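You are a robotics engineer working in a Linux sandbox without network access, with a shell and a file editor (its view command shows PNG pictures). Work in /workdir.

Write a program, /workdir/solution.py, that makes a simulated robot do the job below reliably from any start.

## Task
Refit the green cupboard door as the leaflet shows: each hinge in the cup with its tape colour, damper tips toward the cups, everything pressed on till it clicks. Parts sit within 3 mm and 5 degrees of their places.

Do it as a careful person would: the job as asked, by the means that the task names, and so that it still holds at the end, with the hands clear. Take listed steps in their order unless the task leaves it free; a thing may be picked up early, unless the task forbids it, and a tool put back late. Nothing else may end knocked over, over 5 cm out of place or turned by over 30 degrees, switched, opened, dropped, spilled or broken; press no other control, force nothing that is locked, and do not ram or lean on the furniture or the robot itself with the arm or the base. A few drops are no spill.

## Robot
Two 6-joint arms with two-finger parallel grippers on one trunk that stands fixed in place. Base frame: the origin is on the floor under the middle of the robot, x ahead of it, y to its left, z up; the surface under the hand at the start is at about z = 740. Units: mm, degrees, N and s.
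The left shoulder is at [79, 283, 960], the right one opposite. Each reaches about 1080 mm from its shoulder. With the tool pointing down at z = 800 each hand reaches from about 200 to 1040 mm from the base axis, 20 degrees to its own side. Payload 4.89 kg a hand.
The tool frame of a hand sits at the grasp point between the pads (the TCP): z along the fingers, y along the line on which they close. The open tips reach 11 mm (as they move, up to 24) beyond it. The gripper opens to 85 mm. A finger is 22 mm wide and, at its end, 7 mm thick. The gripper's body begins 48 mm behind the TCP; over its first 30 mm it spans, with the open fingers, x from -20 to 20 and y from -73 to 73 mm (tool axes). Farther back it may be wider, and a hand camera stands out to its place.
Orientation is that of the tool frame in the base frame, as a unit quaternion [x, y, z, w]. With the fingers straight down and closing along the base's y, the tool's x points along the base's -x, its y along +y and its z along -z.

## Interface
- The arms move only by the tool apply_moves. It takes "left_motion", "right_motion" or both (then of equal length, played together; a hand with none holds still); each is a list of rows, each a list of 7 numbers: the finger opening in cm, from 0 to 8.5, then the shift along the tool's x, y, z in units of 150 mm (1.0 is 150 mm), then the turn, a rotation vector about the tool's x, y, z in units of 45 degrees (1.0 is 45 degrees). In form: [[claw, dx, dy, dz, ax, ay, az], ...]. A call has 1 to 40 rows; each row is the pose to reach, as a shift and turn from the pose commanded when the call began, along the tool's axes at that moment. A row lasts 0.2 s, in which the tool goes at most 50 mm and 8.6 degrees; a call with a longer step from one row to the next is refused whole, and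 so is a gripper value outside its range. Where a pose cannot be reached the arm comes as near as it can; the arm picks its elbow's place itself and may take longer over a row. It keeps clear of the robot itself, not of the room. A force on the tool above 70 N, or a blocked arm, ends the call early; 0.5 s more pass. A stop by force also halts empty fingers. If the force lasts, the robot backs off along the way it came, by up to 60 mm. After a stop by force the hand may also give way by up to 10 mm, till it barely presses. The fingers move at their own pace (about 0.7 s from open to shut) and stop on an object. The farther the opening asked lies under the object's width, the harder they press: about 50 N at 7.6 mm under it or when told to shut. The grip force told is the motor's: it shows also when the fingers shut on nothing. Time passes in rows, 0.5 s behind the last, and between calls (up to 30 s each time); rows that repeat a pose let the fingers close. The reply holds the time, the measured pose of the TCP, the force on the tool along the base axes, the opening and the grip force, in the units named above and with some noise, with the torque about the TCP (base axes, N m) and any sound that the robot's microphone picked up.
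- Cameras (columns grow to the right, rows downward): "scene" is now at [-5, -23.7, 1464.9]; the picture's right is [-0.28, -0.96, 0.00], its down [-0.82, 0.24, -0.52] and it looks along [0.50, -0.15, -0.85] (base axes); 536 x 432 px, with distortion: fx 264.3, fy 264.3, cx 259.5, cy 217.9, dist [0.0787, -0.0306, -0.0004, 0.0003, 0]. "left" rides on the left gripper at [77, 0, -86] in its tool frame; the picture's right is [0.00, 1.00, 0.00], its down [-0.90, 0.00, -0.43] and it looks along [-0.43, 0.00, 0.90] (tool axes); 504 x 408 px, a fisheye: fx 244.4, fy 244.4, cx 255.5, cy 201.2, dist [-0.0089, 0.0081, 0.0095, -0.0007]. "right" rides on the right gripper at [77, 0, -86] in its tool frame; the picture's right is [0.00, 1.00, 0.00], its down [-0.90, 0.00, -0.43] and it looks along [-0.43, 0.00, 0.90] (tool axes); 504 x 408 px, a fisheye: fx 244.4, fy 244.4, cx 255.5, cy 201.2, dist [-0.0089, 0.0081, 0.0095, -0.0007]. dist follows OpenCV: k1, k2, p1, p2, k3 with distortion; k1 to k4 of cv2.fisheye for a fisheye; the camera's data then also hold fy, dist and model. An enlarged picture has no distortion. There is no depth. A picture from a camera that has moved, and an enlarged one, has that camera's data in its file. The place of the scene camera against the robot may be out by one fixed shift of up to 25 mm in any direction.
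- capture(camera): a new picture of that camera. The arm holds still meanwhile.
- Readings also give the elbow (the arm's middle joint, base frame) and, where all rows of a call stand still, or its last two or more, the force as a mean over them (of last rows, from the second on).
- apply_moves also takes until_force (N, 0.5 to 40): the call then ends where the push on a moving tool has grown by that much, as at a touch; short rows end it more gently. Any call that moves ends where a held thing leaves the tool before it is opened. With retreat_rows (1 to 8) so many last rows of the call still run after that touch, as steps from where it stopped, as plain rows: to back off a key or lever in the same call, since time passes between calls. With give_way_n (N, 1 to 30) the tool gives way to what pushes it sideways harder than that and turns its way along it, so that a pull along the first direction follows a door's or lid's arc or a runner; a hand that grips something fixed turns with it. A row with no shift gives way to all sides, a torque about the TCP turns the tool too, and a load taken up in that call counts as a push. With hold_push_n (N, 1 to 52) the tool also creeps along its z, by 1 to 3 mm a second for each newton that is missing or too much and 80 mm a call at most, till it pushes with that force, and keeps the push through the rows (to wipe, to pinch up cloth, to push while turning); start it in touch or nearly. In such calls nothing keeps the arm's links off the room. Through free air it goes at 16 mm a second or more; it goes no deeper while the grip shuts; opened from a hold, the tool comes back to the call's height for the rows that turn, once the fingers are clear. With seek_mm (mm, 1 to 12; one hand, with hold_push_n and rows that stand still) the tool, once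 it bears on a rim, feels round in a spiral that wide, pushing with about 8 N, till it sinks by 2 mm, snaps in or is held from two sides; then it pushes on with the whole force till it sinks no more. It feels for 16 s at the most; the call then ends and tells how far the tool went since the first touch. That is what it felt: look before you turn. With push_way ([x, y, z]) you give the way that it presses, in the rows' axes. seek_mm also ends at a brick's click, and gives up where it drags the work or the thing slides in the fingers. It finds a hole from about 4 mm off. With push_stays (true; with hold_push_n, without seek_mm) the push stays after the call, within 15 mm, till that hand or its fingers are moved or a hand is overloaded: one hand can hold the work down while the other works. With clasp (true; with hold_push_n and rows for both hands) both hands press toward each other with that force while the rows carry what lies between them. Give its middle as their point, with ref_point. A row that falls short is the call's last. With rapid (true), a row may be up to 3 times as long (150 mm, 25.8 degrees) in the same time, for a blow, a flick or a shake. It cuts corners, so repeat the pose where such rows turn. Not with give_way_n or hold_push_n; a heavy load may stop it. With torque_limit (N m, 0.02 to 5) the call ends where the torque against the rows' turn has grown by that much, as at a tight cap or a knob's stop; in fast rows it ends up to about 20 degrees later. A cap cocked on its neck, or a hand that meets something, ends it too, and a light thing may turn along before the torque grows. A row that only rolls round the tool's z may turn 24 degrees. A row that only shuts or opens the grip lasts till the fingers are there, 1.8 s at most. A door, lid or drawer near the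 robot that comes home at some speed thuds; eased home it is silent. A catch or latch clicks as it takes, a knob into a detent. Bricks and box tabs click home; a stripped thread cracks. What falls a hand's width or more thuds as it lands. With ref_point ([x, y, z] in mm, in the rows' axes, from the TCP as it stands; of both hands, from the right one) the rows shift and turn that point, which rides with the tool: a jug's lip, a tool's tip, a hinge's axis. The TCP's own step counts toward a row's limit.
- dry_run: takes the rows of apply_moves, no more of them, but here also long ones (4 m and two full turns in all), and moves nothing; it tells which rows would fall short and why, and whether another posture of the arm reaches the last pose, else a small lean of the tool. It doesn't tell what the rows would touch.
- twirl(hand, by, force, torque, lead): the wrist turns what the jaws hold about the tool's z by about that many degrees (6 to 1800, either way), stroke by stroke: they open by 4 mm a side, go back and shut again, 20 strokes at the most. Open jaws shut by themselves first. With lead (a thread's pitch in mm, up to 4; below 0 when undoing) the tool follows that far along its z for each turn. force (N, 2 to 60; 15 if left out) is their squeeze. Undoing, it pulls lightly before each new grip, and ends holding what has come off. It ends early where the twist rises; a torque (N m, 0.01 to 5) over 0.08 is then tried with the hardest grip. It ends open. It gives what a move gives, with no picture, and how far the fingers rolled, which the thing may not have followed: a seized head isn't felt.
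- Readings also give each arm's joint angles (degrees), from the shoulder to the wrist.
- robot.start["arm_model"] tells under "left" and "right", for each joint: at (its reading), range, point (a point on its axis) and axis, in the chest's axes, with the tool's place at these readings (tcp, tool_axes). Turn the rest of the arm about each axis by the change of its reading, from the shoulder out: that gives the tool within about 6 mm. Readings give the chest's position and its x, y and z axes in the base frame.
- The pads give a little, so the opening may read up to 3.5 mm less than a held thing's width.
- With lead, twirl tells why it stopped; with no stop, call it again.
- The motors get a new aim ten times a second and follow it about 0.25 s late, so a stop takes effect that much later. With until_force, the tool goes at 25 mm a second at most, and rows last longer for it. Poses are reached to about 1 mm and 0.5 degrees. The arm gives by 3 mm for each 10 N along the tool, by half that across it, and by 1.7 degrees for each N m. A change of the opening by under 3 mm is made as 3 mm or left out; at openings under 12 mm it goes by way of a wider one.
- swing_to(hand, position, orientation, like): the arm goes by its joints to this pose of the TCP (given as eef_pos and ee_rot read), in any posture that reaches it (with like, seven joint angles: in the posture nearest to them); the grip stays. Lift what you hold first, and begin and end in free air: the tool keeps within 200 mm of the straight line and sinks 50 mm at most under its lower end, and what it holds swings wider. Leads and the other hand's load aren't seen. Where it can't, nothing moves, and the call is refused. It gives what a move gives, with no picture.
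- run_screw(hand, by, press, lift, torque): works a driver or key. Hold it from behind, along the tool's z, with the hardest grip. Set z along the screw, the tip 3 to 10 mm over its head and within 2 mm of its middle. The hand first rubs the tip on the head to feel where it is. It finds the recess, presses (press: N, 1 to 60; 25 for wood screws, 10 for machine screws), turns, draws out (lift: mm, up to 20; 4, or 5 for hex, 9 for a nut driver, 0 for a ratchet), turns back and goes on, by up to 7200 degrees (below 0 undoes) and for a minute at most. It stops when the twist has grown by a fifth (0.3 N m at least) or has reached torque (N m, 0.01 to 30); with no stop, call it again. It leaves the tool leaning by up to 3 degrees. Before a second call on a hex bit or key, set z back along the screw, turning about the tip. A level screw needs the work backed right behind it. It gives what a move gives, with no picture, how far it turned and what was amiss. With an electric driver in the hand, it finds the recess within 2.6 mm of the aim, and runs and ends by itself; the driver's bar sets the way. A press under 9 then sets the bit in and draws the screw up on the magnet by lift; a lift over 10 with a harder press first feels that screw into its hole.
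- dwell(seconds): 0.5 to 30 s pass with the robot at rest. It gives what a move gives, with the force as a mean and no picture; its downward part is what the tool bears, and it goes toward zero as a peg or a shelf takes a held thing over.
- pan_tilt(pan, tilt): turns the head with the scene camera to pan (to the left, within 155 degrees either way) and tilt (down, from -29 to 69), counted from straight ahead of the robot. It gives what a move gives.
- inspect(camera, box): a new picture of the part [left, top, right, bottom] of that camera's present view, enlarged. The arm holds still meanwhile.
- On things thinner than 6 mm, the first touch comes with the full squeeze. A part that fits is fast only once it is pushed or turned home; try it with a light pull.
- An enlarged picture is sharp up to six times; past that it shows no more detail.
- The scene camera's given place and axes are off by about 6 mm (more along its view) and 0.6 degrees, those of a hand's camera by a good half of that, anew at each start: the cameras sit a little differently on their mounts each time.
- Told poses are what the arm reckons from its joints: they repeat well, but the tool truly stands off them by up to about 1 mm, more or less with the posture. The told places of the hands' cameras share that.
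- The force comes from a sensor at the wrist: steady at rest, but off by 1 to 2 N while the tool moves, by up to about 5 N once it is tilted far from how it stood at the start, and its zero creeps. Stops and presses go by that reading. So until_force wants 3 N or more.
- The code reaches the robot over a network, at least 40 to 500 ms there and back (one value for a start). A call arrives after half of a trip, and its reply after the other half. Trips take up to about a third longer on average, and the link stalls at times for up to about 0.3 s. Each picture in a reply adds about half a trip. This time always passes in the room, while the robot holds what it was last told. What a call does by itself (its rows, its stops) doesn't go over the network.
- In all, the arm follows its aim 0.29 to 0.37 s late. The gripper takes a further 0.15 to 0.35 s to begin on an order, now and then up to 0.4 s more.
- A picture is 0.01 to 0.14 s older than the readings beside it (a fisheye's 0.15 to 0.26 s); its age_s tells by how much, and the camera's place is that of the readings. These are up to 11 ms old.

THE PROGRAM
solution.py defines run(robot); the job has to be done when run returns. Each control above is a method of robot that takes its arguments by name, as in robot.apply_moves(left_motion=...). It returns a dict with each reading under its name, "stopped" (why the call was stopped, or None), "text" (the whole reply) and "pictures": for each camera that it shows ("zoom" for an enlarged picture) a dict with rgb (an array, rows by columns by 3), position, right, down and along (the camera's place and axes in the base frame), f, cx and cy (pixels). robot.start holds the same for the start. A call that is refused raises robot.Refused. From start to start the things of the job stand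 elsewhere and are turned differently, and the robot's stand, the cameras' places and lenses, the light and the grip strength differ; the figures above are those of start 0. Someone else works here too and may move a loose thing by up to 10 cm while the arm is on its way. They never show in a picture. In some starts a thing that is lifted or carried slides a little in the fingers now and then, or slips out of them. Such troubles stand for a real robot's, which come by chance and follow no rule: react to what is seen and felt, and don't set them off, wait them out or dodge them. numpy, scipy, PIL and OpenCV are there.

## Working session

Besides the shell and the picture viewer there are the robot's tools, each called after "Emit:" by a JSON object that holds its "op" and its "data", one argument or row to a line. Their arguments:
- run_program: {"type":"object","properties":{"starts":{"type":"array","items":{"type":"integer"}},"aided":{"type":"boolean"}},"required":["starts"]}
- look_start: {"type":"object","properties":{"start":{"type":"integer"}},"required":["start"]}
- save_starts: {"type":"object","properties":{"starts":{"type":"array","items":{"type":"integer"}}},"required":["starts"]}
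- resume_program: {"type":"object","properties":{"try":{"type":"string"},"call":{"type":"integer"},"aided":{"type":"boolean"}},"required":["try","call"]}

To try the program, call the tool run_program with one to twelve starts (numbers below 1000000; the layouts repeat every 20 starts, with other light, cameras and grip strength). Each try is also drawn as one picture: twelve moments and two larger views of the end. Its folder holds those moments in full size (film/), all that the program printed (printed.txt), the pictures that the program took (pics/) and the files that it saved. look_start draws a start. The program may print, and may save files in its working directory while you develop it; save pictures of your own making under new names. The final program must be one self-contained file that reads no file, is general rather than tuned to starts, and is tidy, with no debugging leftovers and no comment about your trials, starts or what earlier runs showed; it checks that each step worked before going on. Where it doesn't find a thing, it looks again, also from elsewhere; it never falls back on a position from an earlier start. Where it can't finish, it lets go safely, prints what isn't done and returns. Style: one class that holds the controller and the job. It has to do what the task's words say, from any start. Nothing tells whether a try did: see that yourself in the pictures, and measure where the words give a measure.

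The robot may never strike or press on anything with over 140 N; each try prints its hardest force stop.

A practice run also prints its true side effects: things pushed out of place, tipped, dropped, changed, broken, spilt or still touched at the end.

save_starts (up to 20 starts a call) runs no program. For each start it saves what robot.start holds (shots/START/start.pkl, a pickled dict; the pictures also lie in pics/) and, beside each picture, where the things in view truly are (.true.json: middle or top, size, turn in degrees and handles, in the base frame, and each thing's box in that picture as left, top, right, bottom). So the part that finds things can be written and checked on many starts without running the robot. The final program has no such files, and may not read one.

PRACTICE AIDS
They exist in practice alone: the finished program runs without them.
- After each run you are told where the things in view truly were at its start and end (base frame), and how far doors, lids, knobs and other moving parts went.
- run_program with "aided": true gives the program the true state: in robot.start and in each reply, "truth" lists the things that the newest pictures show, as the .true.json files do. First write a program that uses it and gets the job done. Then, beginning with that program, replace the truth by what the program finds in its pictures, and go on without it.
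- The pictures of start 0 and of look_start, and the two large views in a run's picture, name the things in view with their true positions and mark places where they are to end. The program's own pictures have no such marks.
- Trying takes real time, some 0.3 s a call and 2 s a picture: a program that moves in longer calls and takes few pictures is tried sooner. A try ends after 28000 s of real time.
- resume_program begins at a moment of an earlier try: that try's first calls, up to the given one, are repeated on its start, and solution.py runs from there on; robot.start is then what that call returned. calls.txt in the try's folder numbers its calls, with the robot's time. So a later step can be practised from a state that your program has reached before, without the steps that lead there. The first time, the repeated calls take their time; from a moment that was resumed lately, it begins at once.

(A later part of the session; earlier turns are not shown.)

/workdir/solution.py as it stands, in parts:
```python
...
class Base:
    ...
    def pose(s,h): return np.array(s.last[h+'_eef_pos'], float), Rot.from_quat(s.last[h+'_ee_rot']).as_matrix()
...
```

View /tmp/a.png

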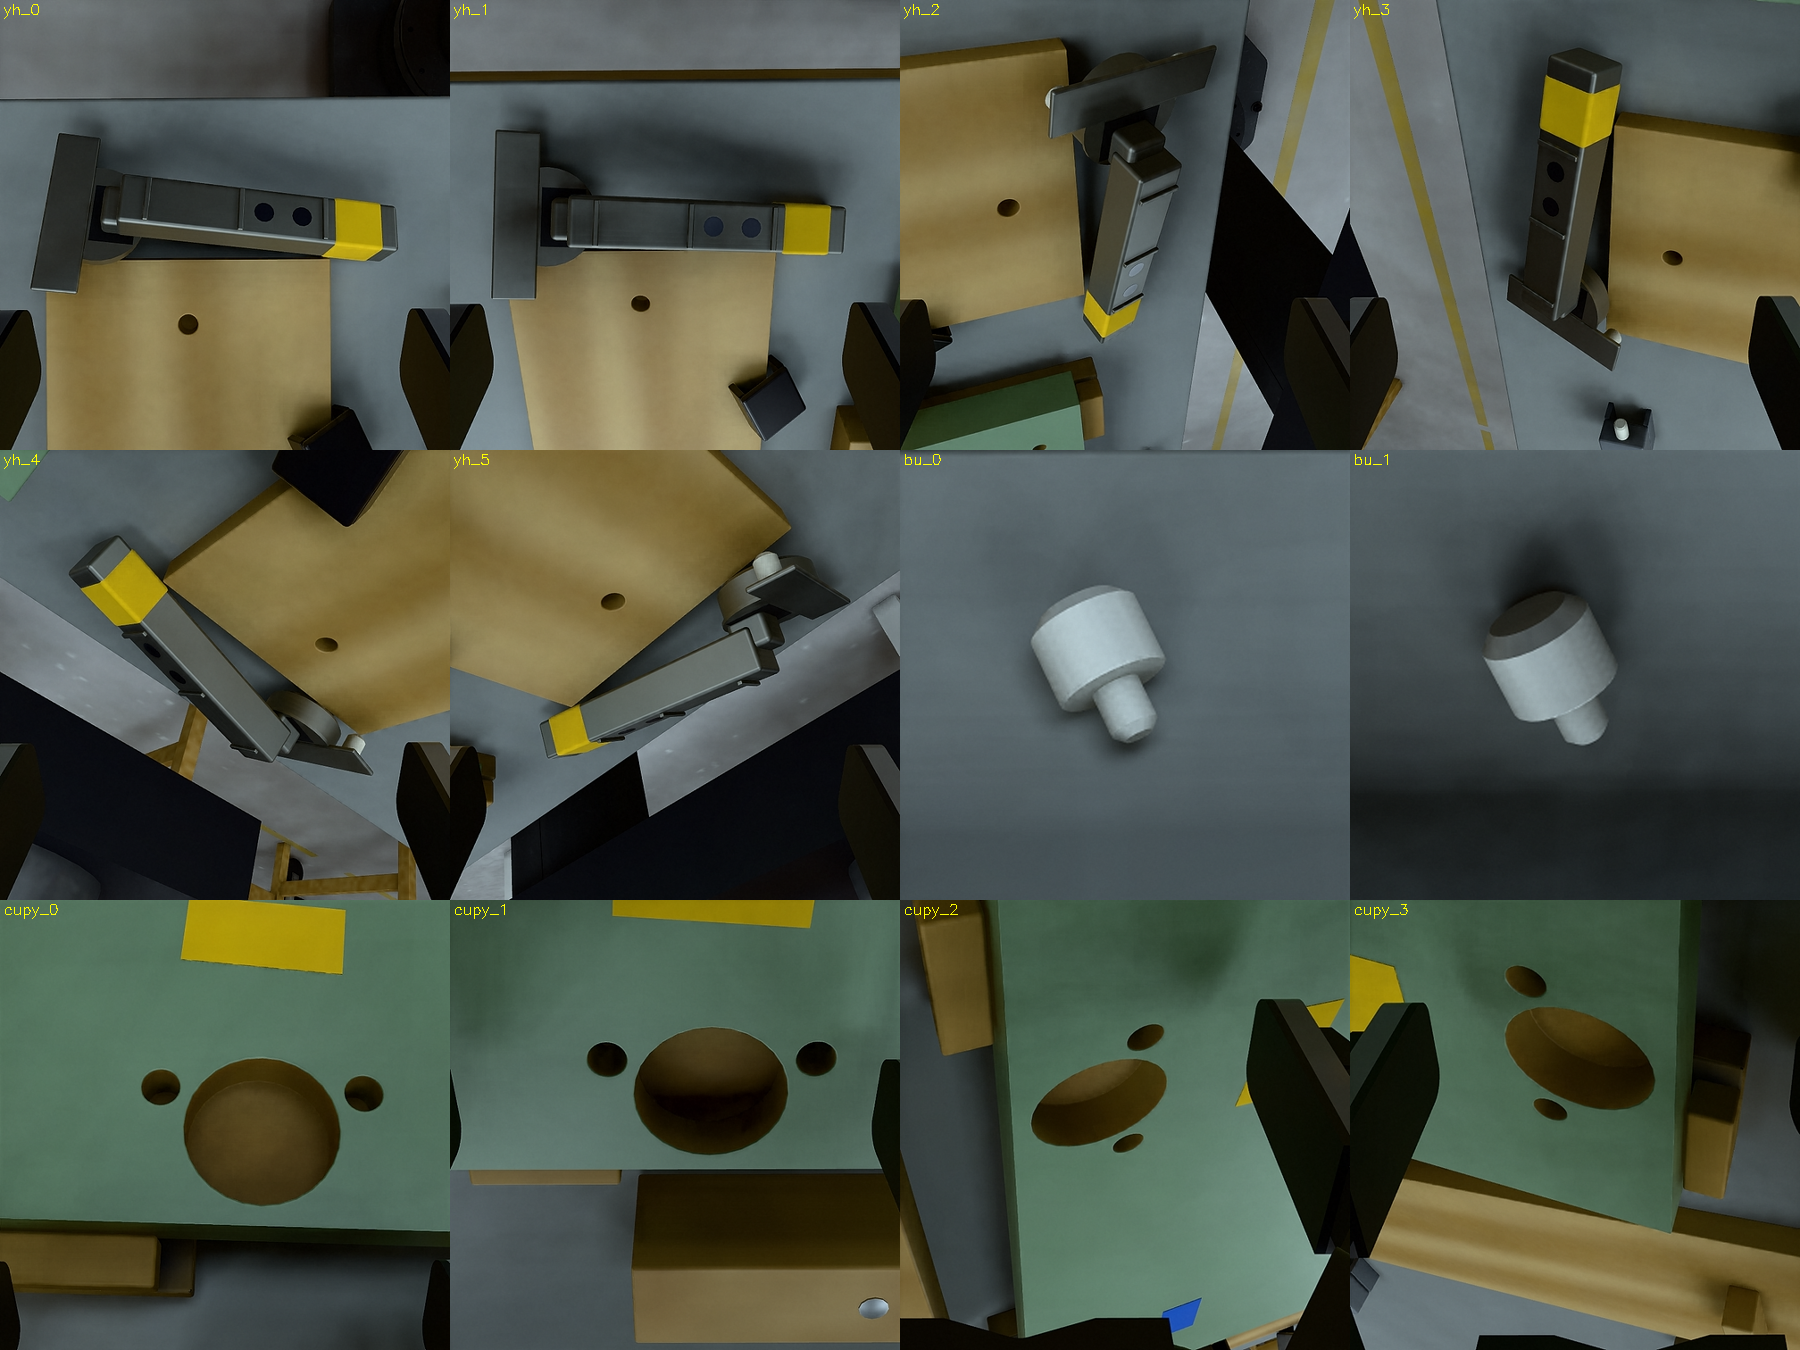

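View /tmp/l0.png

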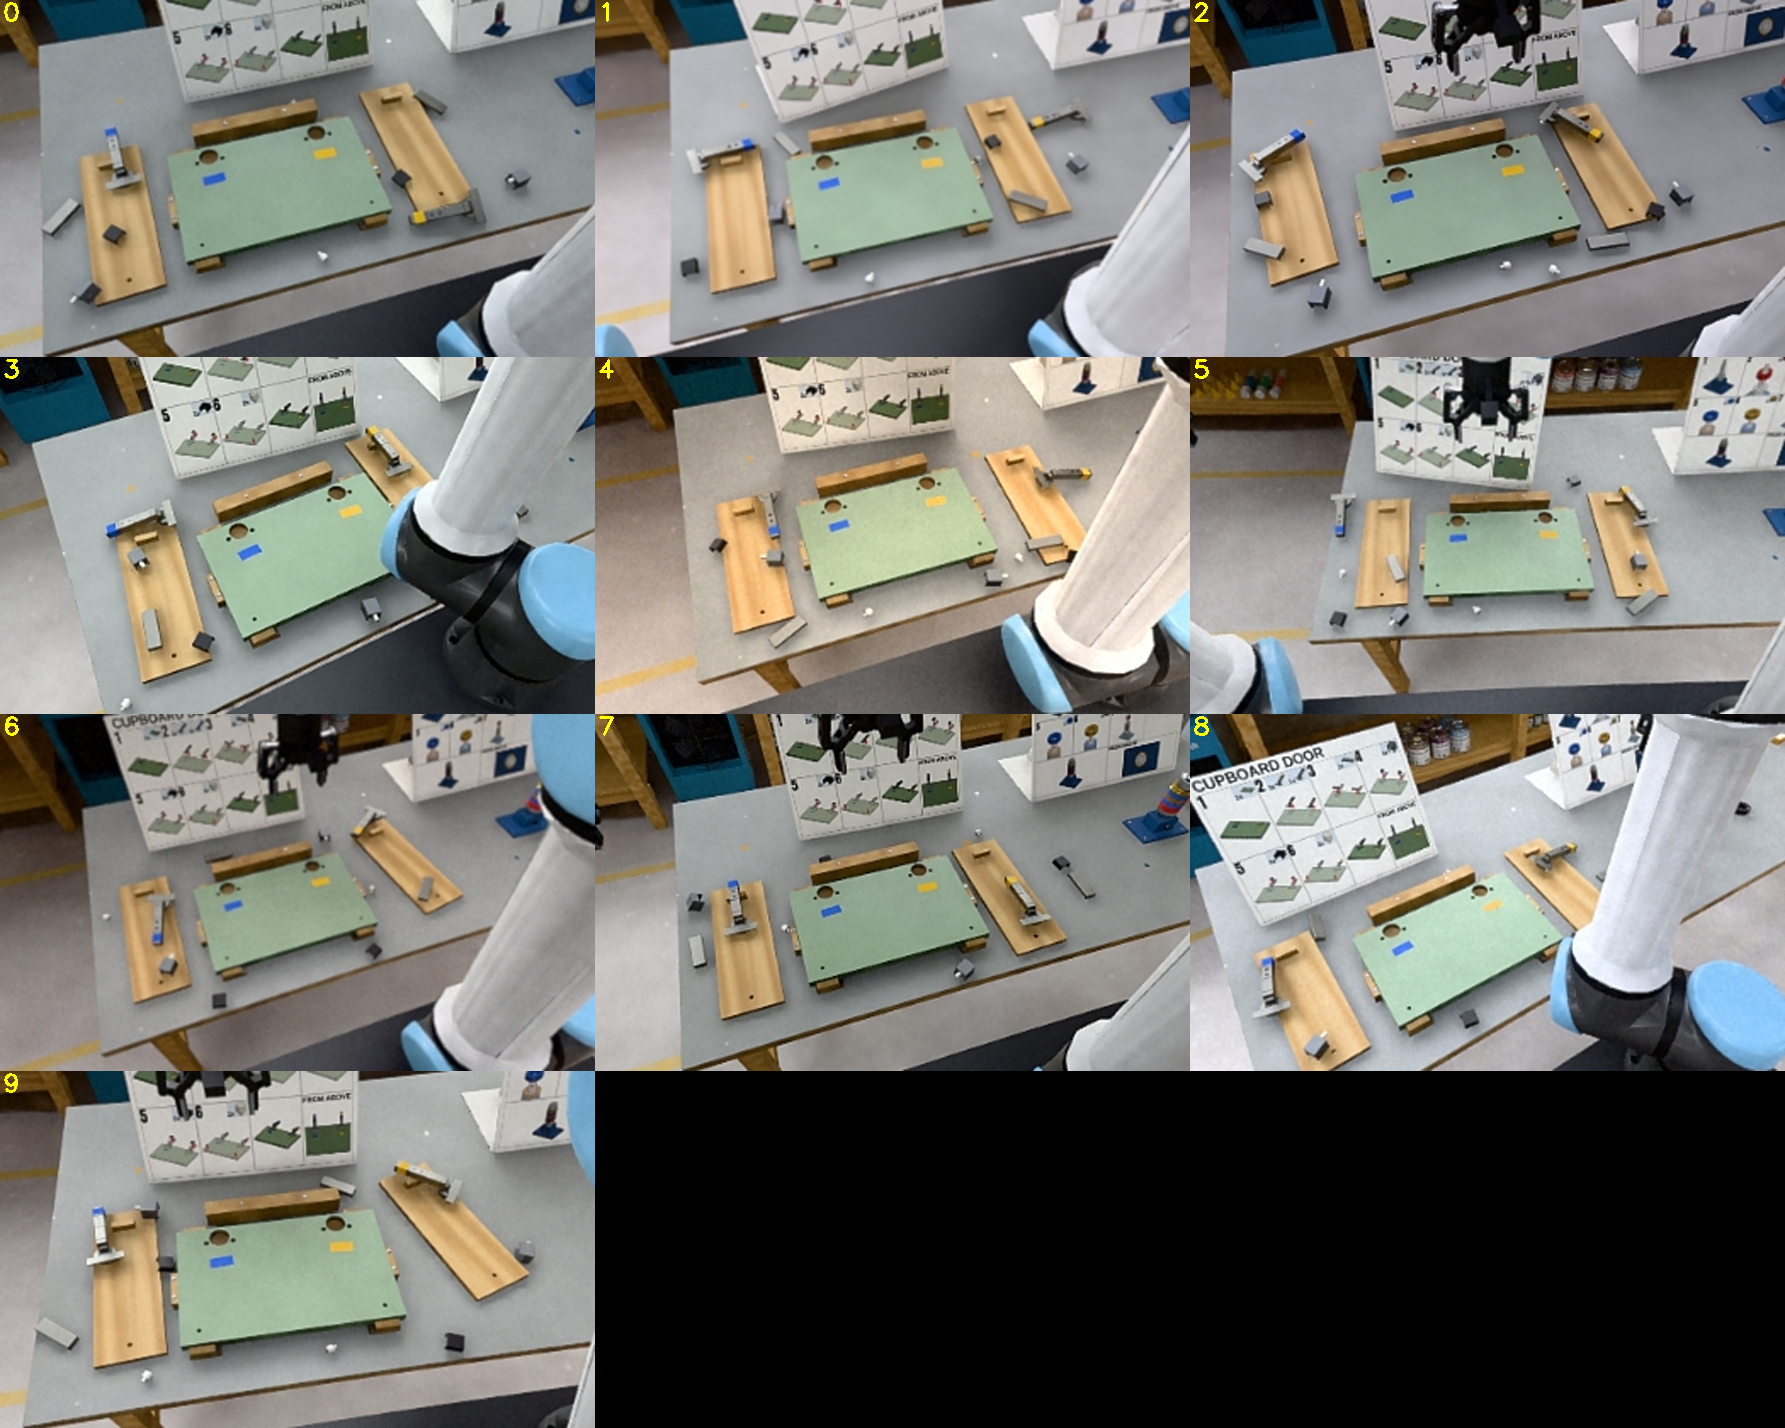

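View /tmp/l1.png

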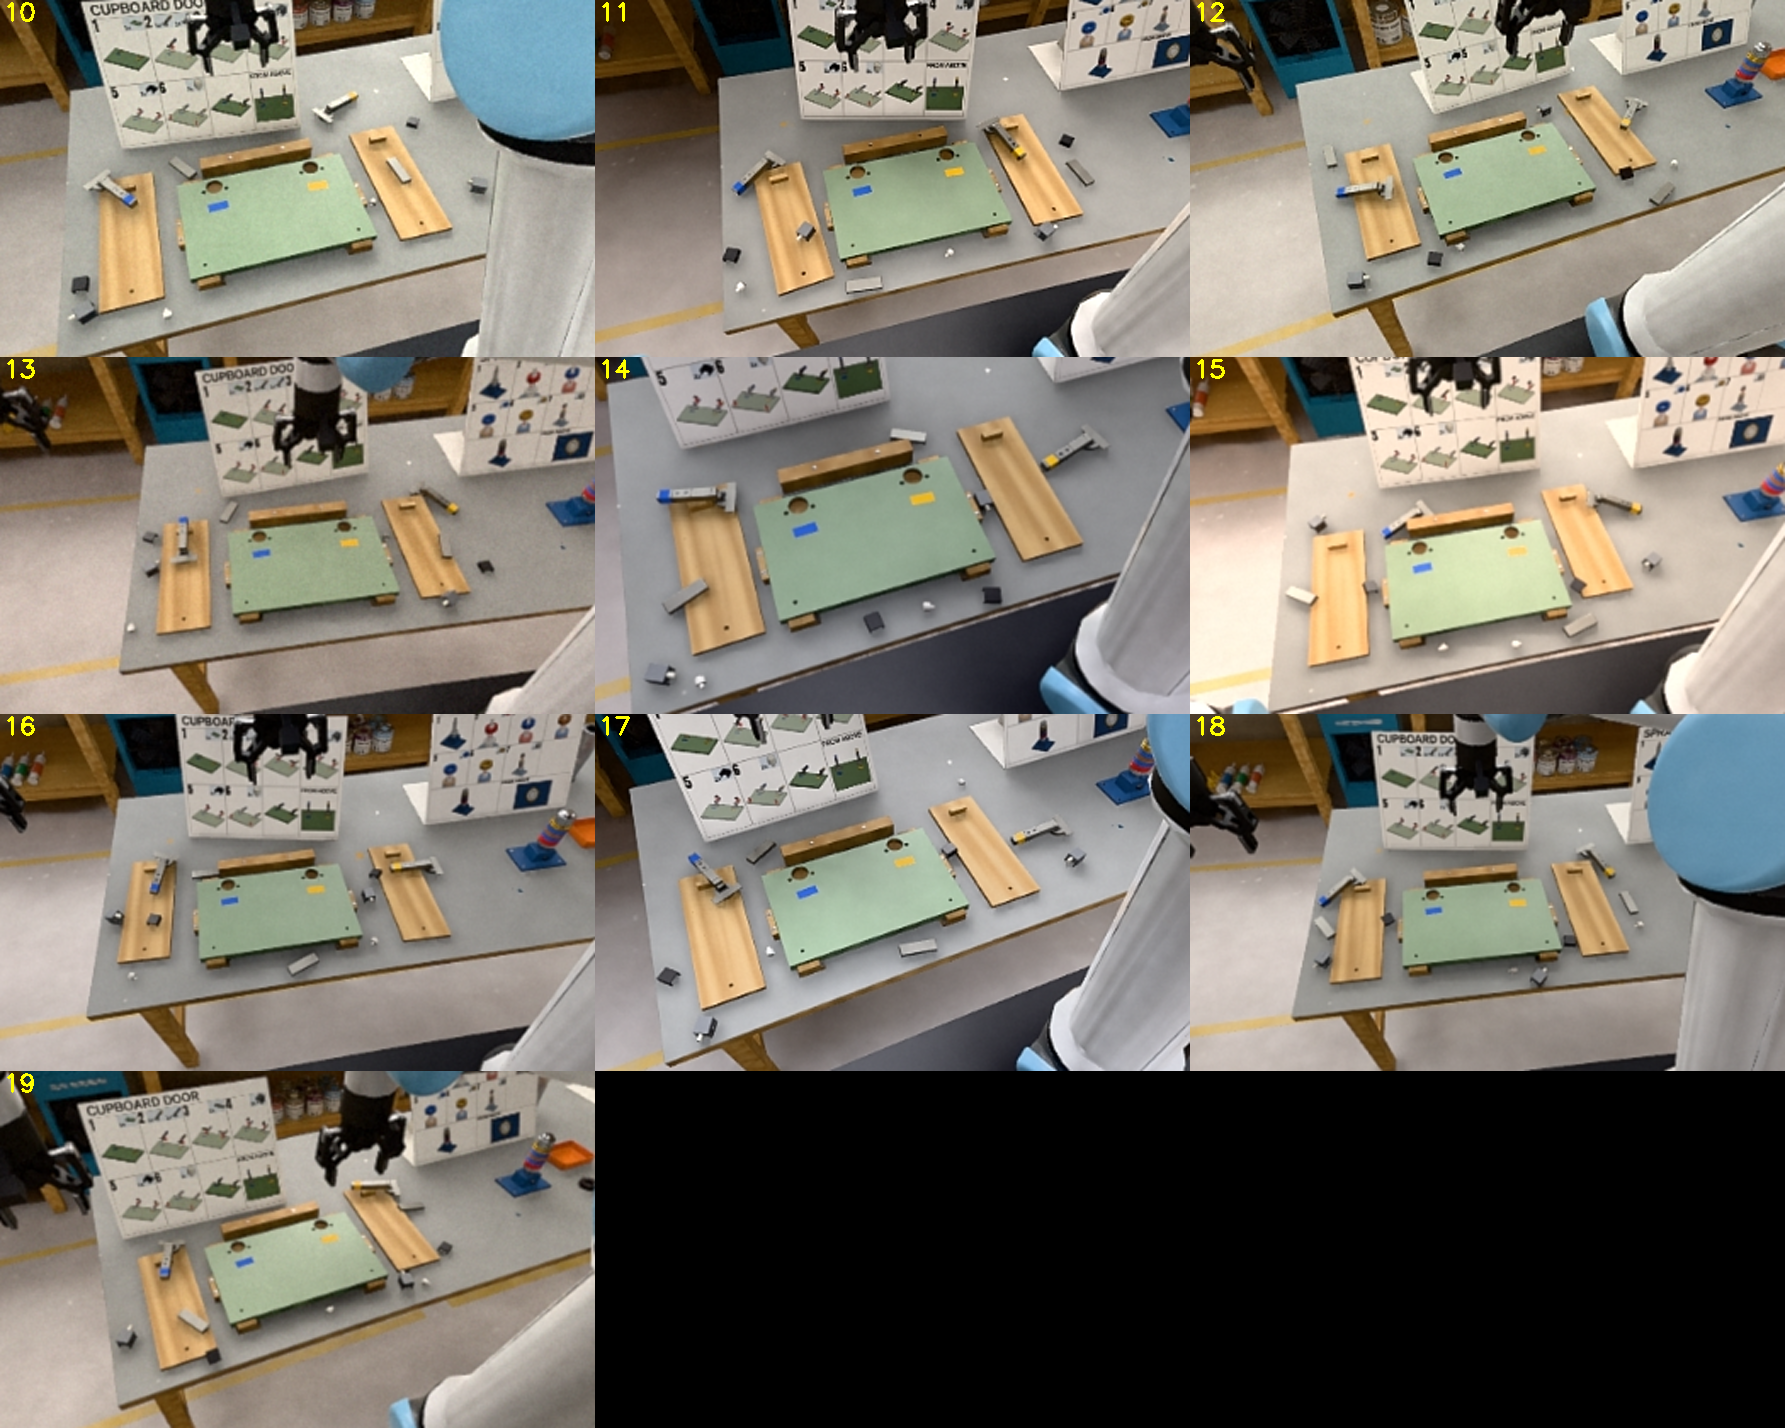

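```bash
cd /workdir; ls -la --time-style=full-iso runs/004_start0/{solution.py,film.png,leaf0.png,dm2_3.png}; cat > dev/g0.py <<'E'
"""Refits the cupboard door: hinges, flange covers, dampers, arm covers and buffers."""
import itertools
from types import SimpleNamespace as Record

import cv2
import numpy as np
from scipy import ndimage
from scipy.optimize import least_squares
from scipy.spatial.transform import Rotation

HANDS = ("left", "right")
X, Y, Z = np.eye(3)


# ---------------------------------------------------------------- rigid motions

def unit(v):
    v = np.asarray(v, float)
    return v / (np.linalg.norm(v, axis=-1, keepdims=True) + 1e-12)


def frame(rot=None, pos=(0, 0, 0)):
    out = np.eye(4)
    if rot is not None:
        out[:3, :3] = rot
    out[:3, 3] = pos
    return out


def shift(*pos):
    return frame(None, pos if len(pos) == 3 else pos[0])


def turn(axis, degrees):
    return frame(cv2.Rodrigues(np.radians(degrees) * np.asarray(axis, float))[0])


def twist(v):
    """The motion with shift v[:3] (mm) and rotation vector v[3:] (radians)."""
    return frame(cv2.Rodrigues(np.asarray(v[3:], float))[0], v[:3])


def untwist(pose):
    return np.r_[pose[:3, 3], Rotation.from_matrix(pose[:3, :3]).as_rotvec()]


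def inverse(pose):
    return frame(pose[:3, :3].T, -pose[:3, :3].T @ pose[:3, 3])


def carry(pose, points):
    return np.asarray(points, float) @ pose[:3, :3].T + pose[:3, 3]


def angle_between(a, b):
    return float(np.degrees(np.arccos(np.clip(unit(a) @ unit(b), -1, 1))))


def apart(a, b):
    """Distance and angle between two poses."""
    v = untwist(inverse(a) @ b)
    return float(np.linalg.norm(v[:3])), float(np.degrees(np.linalg.norm(v[3:])))


def yaw_of(pose):
    return float(np.degrees(np.arctan2(pose[1, 0], pose[0, 0])))


DOWN = turn(Y, 180)


# ---------------------------------------------------------------- arm kinematics

def arm_geometry(start, hand):
    """Link lengths and joint ranges of one arm, from the robot's own model."""
    model = start["arm_model"][hand]
    point, axis = np.array(model["point"]), np.array(model["axis"])
    across, tool_z = axis[1], np.array(model["tool_axes"])[2]
    flat = lambda v: np.linalg.norm(v - across * (v @ across))
    return Record(
        base=point[0] + start["chest position"], side=-np.sign(axis[0][2]),
        offset=(point[5] - point[0]) @ across, upper=flat(point[3] - point[1]),
        fore=flat(point[4] - point[3]), wrist=abs((point[6] - point[5]) @ axis[5]),
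        tool=(np.array(model["tcp"]) - point[5]) @ tool_z,
        range=np.delete(np.array(model["range"]), 2, axis=0))


def solve_arm(arm, poses):
    """Joint angles, their margin (below 0: out of reach) and the link ends, for many tool poses."""
    poses = np.asarray(poses).reshape(-1, 4, 4)
    tool_x, tool_z = poses[:, :3, 0], poses[:, :3, 2]
    centre = poses[:, :3, 3] - arm.tool * tool_z - arm.base
    radius = np.hypot(centre[:, 0], centre[:, 1])
    heading = np.arctan2(centre[:, 1], centre[:, 0]) - np.arcsin(np.clip(arm.offset / radius, -1, 1))
    out = np.stack([np.cos(heading), np.sin(heading), 0 * heading], 1)
    across = np.cross(Z, out)
    wrist_axis = unit(np.cross(tool_z, across))
    wrist = centre - arm.wrist * wrist_axis
    u, h = (wrist * out).sum(1), wrist[:, 2]
    span = np.hypot(u, h)
    bend = np.arccos(np.clip((span ** 2 - arm.upper ** 2 - arm.fore ** 2) / (2 * arm.upper * arm.fore), -1, 1))
    lift = np.arctan2(u, h) - np.arctan2(arm.fore * np.sin(bend), arm.upper + arm.fore * np.cos(bend))
    pitch = np.arctan2(wrist_axis[:, 2], (wrist_axis * out).sum(1))
    swivel = np.arccos(np.clip(-arm.side * (tool_z * across).sum(1), -1, 1))
    roll = arm.side * np.arctan2((np.cross(wrist_axis, tool_x) * tool_z).sum(1), -(wrist_axis * tool_x).sum(1))
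    joints = np.degrees(np.stack([-arm.side * heading, lift, bend, lift + bend + pitch, swivel, roll], 1))
    margin = np.minimum(joints - arm.range[:, 0], arm.range[:, 1] - joints).min(1)
    margin = np.min([margin, (radius - abs(arm.offset)) / 4 - 4, joints[:, 2] - 14,
                     joints[:, 4] - 14, 166 - joints[:, 4]], axis=0)
    elbow = arm.upper * (np.sin(lift)[:, None] * out + np.cos(lift)[:, None] * Z)
    links = np.stack([elbow, wrist - arm.offset * across, wrist, centre], 1) + arm.base
    return joints, margin, links
E
cat > /tmp/t.py <<'E'
exec(open('dev/g0.py').read())
import pickle
for s in (0,3,8):
  st=pickle.load(open(f'shots/{s}/start.pkl','rb'))
  for h in HANDS:
    a=arm_geometry(st,h); T=frame(Rotation.from_quat(st[h+'_ee_rot']).as_matrix(),st[h+'_eef_pos'])
    j,m,l=solve_arm(a,T); print(h,np.round(j,1),st[h+'_joint angles'],m, np.round(l[0,0]),st[h+'_elbow'])
print(a)
E
python3 /tmp/t.py
```

```text
-rw-r--r-- 1 agent agent  295381 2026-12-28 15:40:18.484152534 +0000 runs/004_start0/dm2_3.png
-rw-r--r-- 1 agent agent 1354684 1970-01-01 00:00:00.000000000 +0000 runs/004_start0/film.png
-rw-r--r-- 1 agent agent  322286 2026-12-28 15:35:33.932142134 +0000 runs/004_start0/leaf0.png
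-rw-r--r-- 1 agent agent    4288 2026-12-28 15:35:27.246770807 +0000 runs/004_start0/solution.py
left [[ -7.8   3.8  97.6 101.4  90.   -7.8]] [-7.8, 3.8, 0.0, 97.6, 101.5, 90.0, -7.8] [66.39476875] [  88.  424. 1384.] [88.9, 417.3, 1383.8]
right [[13.6  4.4 92.9 97.2 90.  13.6]] [13.6, 4.4, 0.0, 92.9, 97.2, 90.0, 13.6] [71.10686631] [  91. -412. 1384.] [90.1, -405.9, 1383.9]
left [[  2.7  14.4  90.4 104.8  90.    2.7]] [2.7, 14.4, 0.0, 90.4, 104.8, 90.0, 2.7] [73.60567242] [ 165.  415. 1372.] [165.0, 407.9, 1371.9]
right [[-65.3   2.9  98.4 101.3  90.  -65.4]] [-65.3, 2.9, 0.0, 98.4, 101.3, 90.0, -65.3] [65.61676951] [  69. -439. 1384.] [75.0, -435.9, 1384.1]
left [[17.   8.  89.3 97.3 90.  17.1]] [17.0, 8.0, 0.0, 89.3, 97.3, 90.0, 17.0] [74.6630276] [ 116.  403. 1381.] [114.0, 396.1, 1381.2]
right [[-51.3  10.   96.8 106.8  90.  -51.3]] [-51.3, 9.9, 0.0, 96.8, 106.8, 90.0, -51.3] [67.23053823] [ 106. -477. 1379.] [112.0, -473.0, 1379.0]
namespace(base=array([  60. , -419.9,  960.1]), side=np.float64(-1.0), offset=np.float64(134.03632), upper=np.float64(424.98126030714076), fore=np.float64(392.00364669424283), wrist=np.float64(100.02863999999995), tool=np.float64(242.07666000000003), range=array([[-170.,  170.],
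       [ -95.,  112.],
       [   2.,  164.],
       [ -66.,  273.],
       [-170.,  170.],
       [-175.,  175.]]))
```

```bash
cd /workdir; cat > dev/x0.py <<'E'
import pickle, time
LENS = frame(np.array([[0,1,0],[-0.9028,0,-0.43],[-0.43,0,0.9028]]).T,(77,0,-86))
class Exp:
    def __init__(s, robot):
        s.robot=robot; s.reply=robot.start
        s.arm={h:arm_geometry(robot.start,h) for h in HANDS}
        s.opening={h:85. for h in HANDS}
        s.lens=robot.start['pictures']; s.log=[]
    def tool(s,h): return frame(Rotation.from_quat(s.reply[h+'_ee_rot']).as_matrix(),s.reply[h+'_eef_pos'])
    def path(s,h,a,b,step=40.,astep=7.):
        ra,rb=solve_arm(s.arm[h],[a,b])[0][:,5]
        n=int(np.ceil(max(np.linalg.norm(b[:3,3]-a[:3,3])/step,1e-6)))
        while True:
            t=np.arange(1,n+1)/n
            ax=np.cross(a[:3,2],b[:3,2]); ang=angle_between(a[:3,2],b[:3,2])
            P=np.array([frame((turn(unit(ax),ang*k)@a)[:3,:3],a[:3,3]+(b[:3,3]-a[:3,3])*k) for k in t])
            r=solve_arm(s.arm[h],P)[0][:,5]
            P=np.array([p@turn(Z,s.arm[h].side*(ra+(rb-ra)*k-q)) for p,k,q in zip(P,t,r)])
            worst=max(apart(p,q)[1] for p,q in zip([a,*P[:-1]],P))
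            if worst<=astep: return list(P)
            n=int(np.ceil(n*worst/astep*1.02))
    def follow(s,h,P,hold=0,**kw):
        P=list(P)+[P[-1]]*hold
        while P:
            inv=inverse(s.tool(h)); rows=[]
            while P and len(rows)<40:
                v=untwist(inv@P[0])
                if rows and np.linalg.norm(v[3:])>2.9: break
                rows.append([s.opening[h]/10,*(v[:3]/150),*(np.degrees(v[3:])/45)]); P.pop(0)
            s.reply=s.robot.apply_moves(**{h+'_motion':np.round(rows,5).tolist()},**kw)
            if s.reply['stopped']: print('STOP',s.reply['stopped']); break
        return s.reply
    def go(s,h,T,hold=0,step=40.,**kw):
        m=solve_arm(s.arm[h],T)[1][0]
        if m<0: print('unreachable',h,np.round(T[:3,3]),m); return None
        return s.follow(h,s.path(h,s.tool(h),T,step),hold,**kw)
    def grip(s,h,w,hold=2):
        s.opening[h]=w; return s.follow(h,[s.tool(h)],hold)
    def view(s,target,dist,R):
        T=R.copy(); T[:3,3]=0; C=T@LENS
        T[:3,3]=np.array(target)-C[:3,2]*dist-C[:3,3]; return T
    def zoom(s,h,P,half,name):
        c=s.lens[h]; q=carry(inverse(s.tool(h)@LENS),P)
        r=np.hypot(q[0],q[1])+1e-9; th=np.arctan2(r,q[2]); k=c['dist']
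        td=th*(1+k[0]*th**2+k[1]*th**4+k[2]*th**6+k[3]*th**8)
        uv=np.array([c['cx'],c['cy']])+c['f']*td*q[:2]/r
        w=max(20,half/np.linalg.norm(q)*244)
        box=[int(max(0,uv[0]-w)),int(max(0,uv[1]-w)),int(min(503,uv[0]+w)),int(min(407,uv[1]+w))]
        r=s.robot.inspect(camera=h,box=box)
        z=dict(r['pictures']['zoom']); z['tool']={k:s.tool(k) for k in HANDS}; z['hand']=h; z['gap']={k:s.reply[k+'_finger_gap'] for k in HANDS}; z['box']=box; z['keys']=list(r)
        pickle.dump(z,open(name+'.pkl','wb')); cv2.imwrite(name+'.png',z['rgb'][:,:,::-1])
        return z
    def truth(s,name,near=None):
        L=[t for t in s.robot.start['truth'] if t['name']==name]
        if near is not None: L.sort(key=lambda t:np.linalg.norm(np.array(t['centre'][:2])-near[:2]))
        return np.array(L[0]['centre'])
E
cat > dev/e3.py <<'E'
def run(robot):
    e=Exp(robot); t0=time.time()
    D=e.truth('green cupboard door')
    park={'left':shift(420,560,1080)@DOWN,'right':shift(420,-640,1080)@DOWN}
    for h,sg in(('left',1),('right',-1)):
        o='right' if h=='left' else 'left'
        e.go(o,park[o])
        cup=D+[85,sg*110,10]
        for k,(yaw,pit,roll,d,off) in enumerate([(0,25,0,190,0),(0,-10,0,170,0),(80,0,0,170,0),(-80,0,0,170,0),(140*sg,0,0,170,0),(0,0,0,250,0),(0,5,20,170,0),(40,10,0,170,40)]):
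            T=e.view(cup+[0,off,0],d,turn(Z,yaw)@turn(Y,pit)@turn(X,roll)@DOWN)
            r=e.go(h,T,hold=1)
            if r is None: continue
            print(h,k,np.round(untwist(inverse(T)@e.tool(h))*[1,1,1,57.3,57.3,57.3],2),r[h+'_joint angles'],np.round(solve_arm(e.arm[h],e.tool(h))[0][0],1))
            z=e.zoom(h,cup,42,'cal_%s_%d'%(h,k))
            C=frame(np.array([z['right'],z['down'],z['along']]).T,z['position'])
            print('   mount',np.round(untwist(inverse(e.tool(h)@LENS)@C)*[1,1,1,57.3,57.3,57.3],2), round(time.time()-t0))
        for k,P in enumerate([D+[-90,sg*160,10],D+[85,-sg*110,10],D+[-90,-sg*160,10]]):
            e.go(h,e.view(P,170,turn(Y,10)@DOWN)); e.zoom(h,P,42,'calb_%s_%d'%(h,k))
    print(z['keys'])
E
cat dev/g0.py dev/x0.py dev/e3.py > solution.py
```

```text
(no output)
```

Emit:
{"op": "run_program", "data": {
  "starts": [0,5],
  "aided": true
}}

```text
start 0: the program crashed; ended at 22 s after 11 calls; force stops 0; side effects: none; picture: runs/005_start0/film.png
truly, at the start (base frame, mm): blue taped hinge middle [561.0, 136.0, 766.0], turned -86.0 degrees; yellow taped hinge middle [291.0, -402.0, 754.0], turned -3.0 degrees; flange cover middle [472.0, 246.0, 745.0], turned 135.0 degrees; flange cover middle [540.0, -490.0, 751.0], turned -143.0 degrees; hinge damper middle [312.0, 212.0, 756.0], turned -137.0 degrees; hinge damper middle [320.0, -555.0, 752.0], turned -171.0 degrees; arm cover middle [405.0, 159.0, 757.0], turned 137.0 degrees; arm cover middle [380.0, -359.0, 751.0], turned 115.0 degrees; door buffer middle [273.0, -169.0, 747.0], turned 25.0 degrees; door buffer middle [618.0, -220.0, 747.0], turned -24.0 degrees; green cupboard door middle [425.0, -130.0, 761.0], turned -90.0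 degrees; leaflet middle [778.0, -215.0, 873.0], turned -90.0 degrees; fittings board middle [444.0, 149.0, 752.0], turned -88.0 degrees; fittings board middle [455.0, -415.0, 752.0], turned -90.0 degrees
truly, at the end (base frame, mm): blue taped hinge middle [561.0, 136.0, 766.0], turned -86.0 degrees; yellow taped hinge middle [291.0, -402.0, 754.0], turned -3.0 degrees; flange cover middle [472.0, 246.0, 745.0], turned 135.0 degrees; flange cover middle [540.0, -490.0, 751.0], turned -143.0 degrees; hinge damper middle [312.0, 212.0, 756.0], turned -137.0 degrees; hinge damper middle [320.0, -555.0, 752.0], turned -171.0 degrees; arm cover middle [405.0, 159.0, 757.0], turned 137.0 degrees; arm cover middle [380.0, -359.0, 751.0], turned 115.0 degrees; door buffer middle [273.0, -169.0, 747.0], turned 25.0 degrees; door buffer middle [618.0, -220.0, 747.0], turned -24.0 degrees; green cupboard door middle [425.0, -130.0, 761.0], turned -90.0 degrees; fittings board middle [444.0, 149.0, 752.0], turned -88.0 degrees; knurled piston nut middle [490.0, -830.0, 875.0], turned -90.0 degrees; brass gland middle [490.0, -830.0, 855.0], turned -90.0 degrees; blue packing ring middle [490.0, -830.0, 843.0], turned -90.0 degrees; leather packing ring middle [490.0, -830.0, 832.0], turned -90.0 degrees
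left 0 [ 0.53 -0.6   0.25 -0.22  0.07 -0.05] [26.5, 40.5, 0.0, 75.9, 93.6, 79.2, 24.3] [26.6 40.6 75.8 93.6 79.3 24.4]
   mount [ 0.01 -0.19 -0.88  0.05  0.01 -0.04] 8
left 1 [-0.61  0.3  -0.17  0.34 -0.1  -0.03] [34.6, 27.9, 0.0, 106.4, 142.9, 95.4, 34.1] [ 34.6  27.9 106.4 142.8  95.4  34.2]
   mount [-0.48  0.14 -0.56  0.04  0.15  0.06] 12
left 2 [  0.24  -0.57   0.48  -0.37  -0.31 159.87] [31.9, 29.7, 0.0, 99.8, 129.6, 90.3, -48.0] [ 31.9  29.7  99.7 129.5  90.3 -48. ]
   mount [-0.63  0.76 -0.2   0.07  0.05 -0.  ] 17
left 3 [ 0.6  -0.28 -0.12  0.41 -0.05 -0.14] [32.2, 30.1, 0.0, 98.8, 128.7, 89.7, -47.6] [ 32.2  30.2  98.8 128.7  89.7 -47.7]
   mount [-0.46  0.87 -0.43  0.11  0.05 -0.02] 20
Traceback (most recent call last):
  File "solution.py", line 179, in run
    r=e.go(h,T,hold=1)
  File "solution.py", line 148, in go
    return s.follow(h,s.path(h,s.tool(h),T,step),hold,**kw)
           ~~~~~~~~^^^^^^^^^^^^^^^^^^^^^^^^^^^^^^^^^^^^^^^^
  File "solution.py", line 142, in follow
    s.reply=s.robot.apply_moves(**{h+'_motion':np.round(rows,5).tolist()},**kw)
            ~~~~~~~~~~~~~~~~~~~^^^^^^^^^^^^^^^^^^^^^^^^^^^^^^^^^^^^^^^^^^^^^^^^
Refused: row 1 steps farther than a row can; nothing moved

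start 5: the program crashed; ended at 19 s after 11 calls; force stops 0; side effects: none; picture: runs/005_start5/film.png
truly, at the start (base frame, mm): blue taped hinge middle [610.0, 310.0, 751.0], turned 93.0 degrees; yellow taped hinge middle [595.0, -409.0, 761.0], turned -81.0 degrees; flange cover middle [444.0, 166.0, 755.0], turned 23.0 degrees; flange cover middle [339.0, -358.0, 751.0], turned 123.0 degrees; hinge damper middle [323.0, 152.0, 752.0], turned -128.0 degrees; hinge damper middle [437.0, -373.0, 762.0], turned 91.0 degrees; arm cover middle [331.0, 275.0, 747.0], turned -104.0 degrees; arm cover middle [703.0, -285.0, 747.0], turned 21.0 degrees; door buffer middle [440.0, 284.0, 747.0], turned 164.0 degrees; door buffer middle [338.0, -10.0, 747.0], turned 41.0 degrees; green cupboard door middle [475.0, -80.0, 761.0], turned -90.0 degrees; leaflet middle [816.0, 18.0, 873.0], turned -102.0 degrees; fittings board middle [507.0, 196.0, 752.0], turned -88.0 degrees; fittings board middle [505.0, -365.0, 752.0], turned -90.0 degrees
truly, at the end (base frame, mm): blue taped hinge middle [610.0, 310.0, 751.0], turned 93.0 degrees; yellow taped hinge middle [595.0, -409.0, 761.0], turned -81.0 degrees; flange cover middle [444.0, 166.0, 755.0], turned 23.0 degrees; flange cover middle [339.0, -358.0, 751.0], turned 123.0 degrees; hinge damper middle [323.0, 152.0, 752.0], turned -128.0 degrees; hinge damper middle [437.0, -373.0, 762.0], turned 91.0 degrees; arm cover middle [331.0, 275.0, 747.0], turned -104.0 degrees; arm cover middle [703.0, -285.0, 747.0], turned 21.0 degrees; door buffer middle [440.0, 284.0, 747.0], turned 164.0 degrees; door buffer middle [338.0, -10.0, 747.0], turned 41.0 degrees; green cupboard door middle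 [475.0, -80.0, 761.0], turned -90.0 degrees; fittings board middle [507.0, 196.0, 752.0], turned -88.0 degrees; leaflet middle [816.0, 18.0, 873.0], turned -102.0 degrees; knurled piston nut middle [540.0, -780.0, 875.0], turned -90.0 degrees; brass gland middle [540.0, -780.0, 855.0], turned -90.0 degrees; blue packing ring middle [540.0, -780.0, 843.0], turned -90.0 degrees
left 0 [ 0.07 -0.6  -0.18  0.02  0.07 -0.11] [21.2, 42.1, 0.0, 72.8, 91.5, 81.1, 19.5] [21.2 42.2 72.7 91.3 81.1 19.5]
   mount [ 0.71 -0.69 -0.68 -0.05 -0.04  0.09] 8
left 1 [ 0.01  1.2  -0.07  0.1   0.02 -0.12] [27.8, 28.1, 0.0, 106.3, 143.3, 94.6, 27.5] [ 27.8  28.1 106.3 143.2  94.5  27.5]
   mount [ 0.41 -0.17 -0.55  0.01 -0.04  0.03] 11
left 2 [ 7.3000e-01 -1.5000e-01  6.8000e-01  1.2000e-01  1.0000e-01  1.5978e+02] [25.5, 30.3, 0.0, 98.8, 129.0, 90.0, -54.3] [ 25.4  30.3  98.8 129.1  89.9 -54.3]
   mount [-0.52  0.26 -0.98  0.08 -0.08  0.03] 16
left 3 [ 0.8  -0.24 -0.62  0.09 -0.07 -0.3 ] [26.0, 30.6, 0.0, 98.0, 128.5, 90.0, -53.7] [ 26.   30.5  98.1 128.6  89.9 -53.7]
   mount [-0.55  0.38 -0.81  0.11 -0.06  0.06] 18
Traceback (most recent call last):
  File "solution.py", line 179, in run
    r=e.go(h,T,hold=1)
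  File "solution.py", line 148, in go
    return s.follow(h,s.path(h,s.tool(h),T,step),hold,**kw)
           ~~~~~~~~^^^^^^^^^^^^^^^^^^^^^^^^^^^^^^^^^^^^^^^^
  File "solution.py", line 142, in follow
    s.reply=s.robot.apply_moves(**{h+'_motion':np.round(rows,5).tolist()},**kw)
            ~~~~~~~~~~~~~~~~~~~^^^^^^^^^^^^^^^^^^^^^^^^^^^^^^^^^^^^^^^^^^^^^^^^
Refused: row 1 steps farther than a row can; nothing moved
```

```bash
cd /workdir; ls runs; for d in runs/005* runs/006*; do ls -la --time-style=full-iso $d/{solution.py,cal_left_0.png,calb_right_2.png}; done
```

```text
002_start1
003_start0
004_start0
005_start0
005_start5
-rw-r--r-- 1 agent agent 286606 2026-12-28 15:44:41.552162149 +0000 runs/005_start0/cal_left_0.png
-rw-r--r-- 1 agent agent   8554 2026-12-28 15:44:32.143294448 +0000 runs/005_start0/solution.py
-rw-r--r-- 1 agent agent 232217 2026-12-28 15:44:41.652162153 +0000 runs/005_start5/cal_left_0.png
-rw-r--r-- 1 agent agent   8554 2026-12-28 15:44:32.276274360 +0000 runs/005_start5/solution.pyls: cannot access 'runs/005_start0/calb_right_2.png': No such file or directory
ls: cannot access 'runs/005_start5/calb_right_2.png': No such file or directory
ls: cannot access 'runs/006*/solution.py': No such file or directory
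ls: cannot access 'runs/006*/cal_left_0.png': No such file or directory
ls: cannot access 'runs/006*/calb_right_2.png': No such file or directory
```

```bash
cd /workdir; sed -i 's/p@turn(Z,s.arm\[h\].side\*/p@turn(Z,-s.arm[h].side*/' dev/x0.py; cat >> dev/e3.py <<'E'
    if D[0]!=425: return
    # gripper pictures: left hand seen by the right camera
    e.go('right',shift(430,-350,1000)@DOWN)
    G=shift(420,-20,900)@DOWN
    for nm,yaw,w in (('a',90,85),('b',90,25),('c',0,25),('d',90,50)):
        e.opening['left']=w
        e.go('left',G@turn(Z,yaw),hold=3)
        e.go('right',e.view(G[:3,3]+[0,0,30],330,turn(Z,90)@turn(Y,-55)@DOWN))
        e.zoom('right',G[:3,3]+[0,0,50],110,'grip_%s0'%nm)
        e.zoom('right',G[:3,3]+[0,0,10],50,'grip_%s1'%nm)
    e.go('right',park['right'])
    for w in (85,50,25,0):
        e.grip('left',w,4)
        e.go('left',shift(D+[0,0,45])@DOWN,hold=1)
        r=e.go('left',shift(D+[0,0,10])@DOWN,step=2,until_force=4)
        print(w,r['left_eef_pos'],r['left_ft_force'],r['left_finger_gap'])
        e.go('left',shift(D+[0,0,50])@DOWN,hold=1)
    print(r['text'])
    for tilt in (20,45,-45,-70):
        e.grip('left',14,4)
        R=turn(Z,-60)@turn(Y,tilt)@DOWN
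        e.go('left',shift(D+[0,50,50])@R,hold=1)
        r=e.go('left',shift(D+[0,50,10])@R,step=2,until_force=4)
        print(tilt,r['left_eef_pos'],r['left_ft_force'],r['left_finger_gap'])
        e.go('left',shift(D+[0,50,60])@R,hold=1)
E
cat dev/g0.py dev/x0.py dev/e3.py > solution.py
```

```text
(no output)
```

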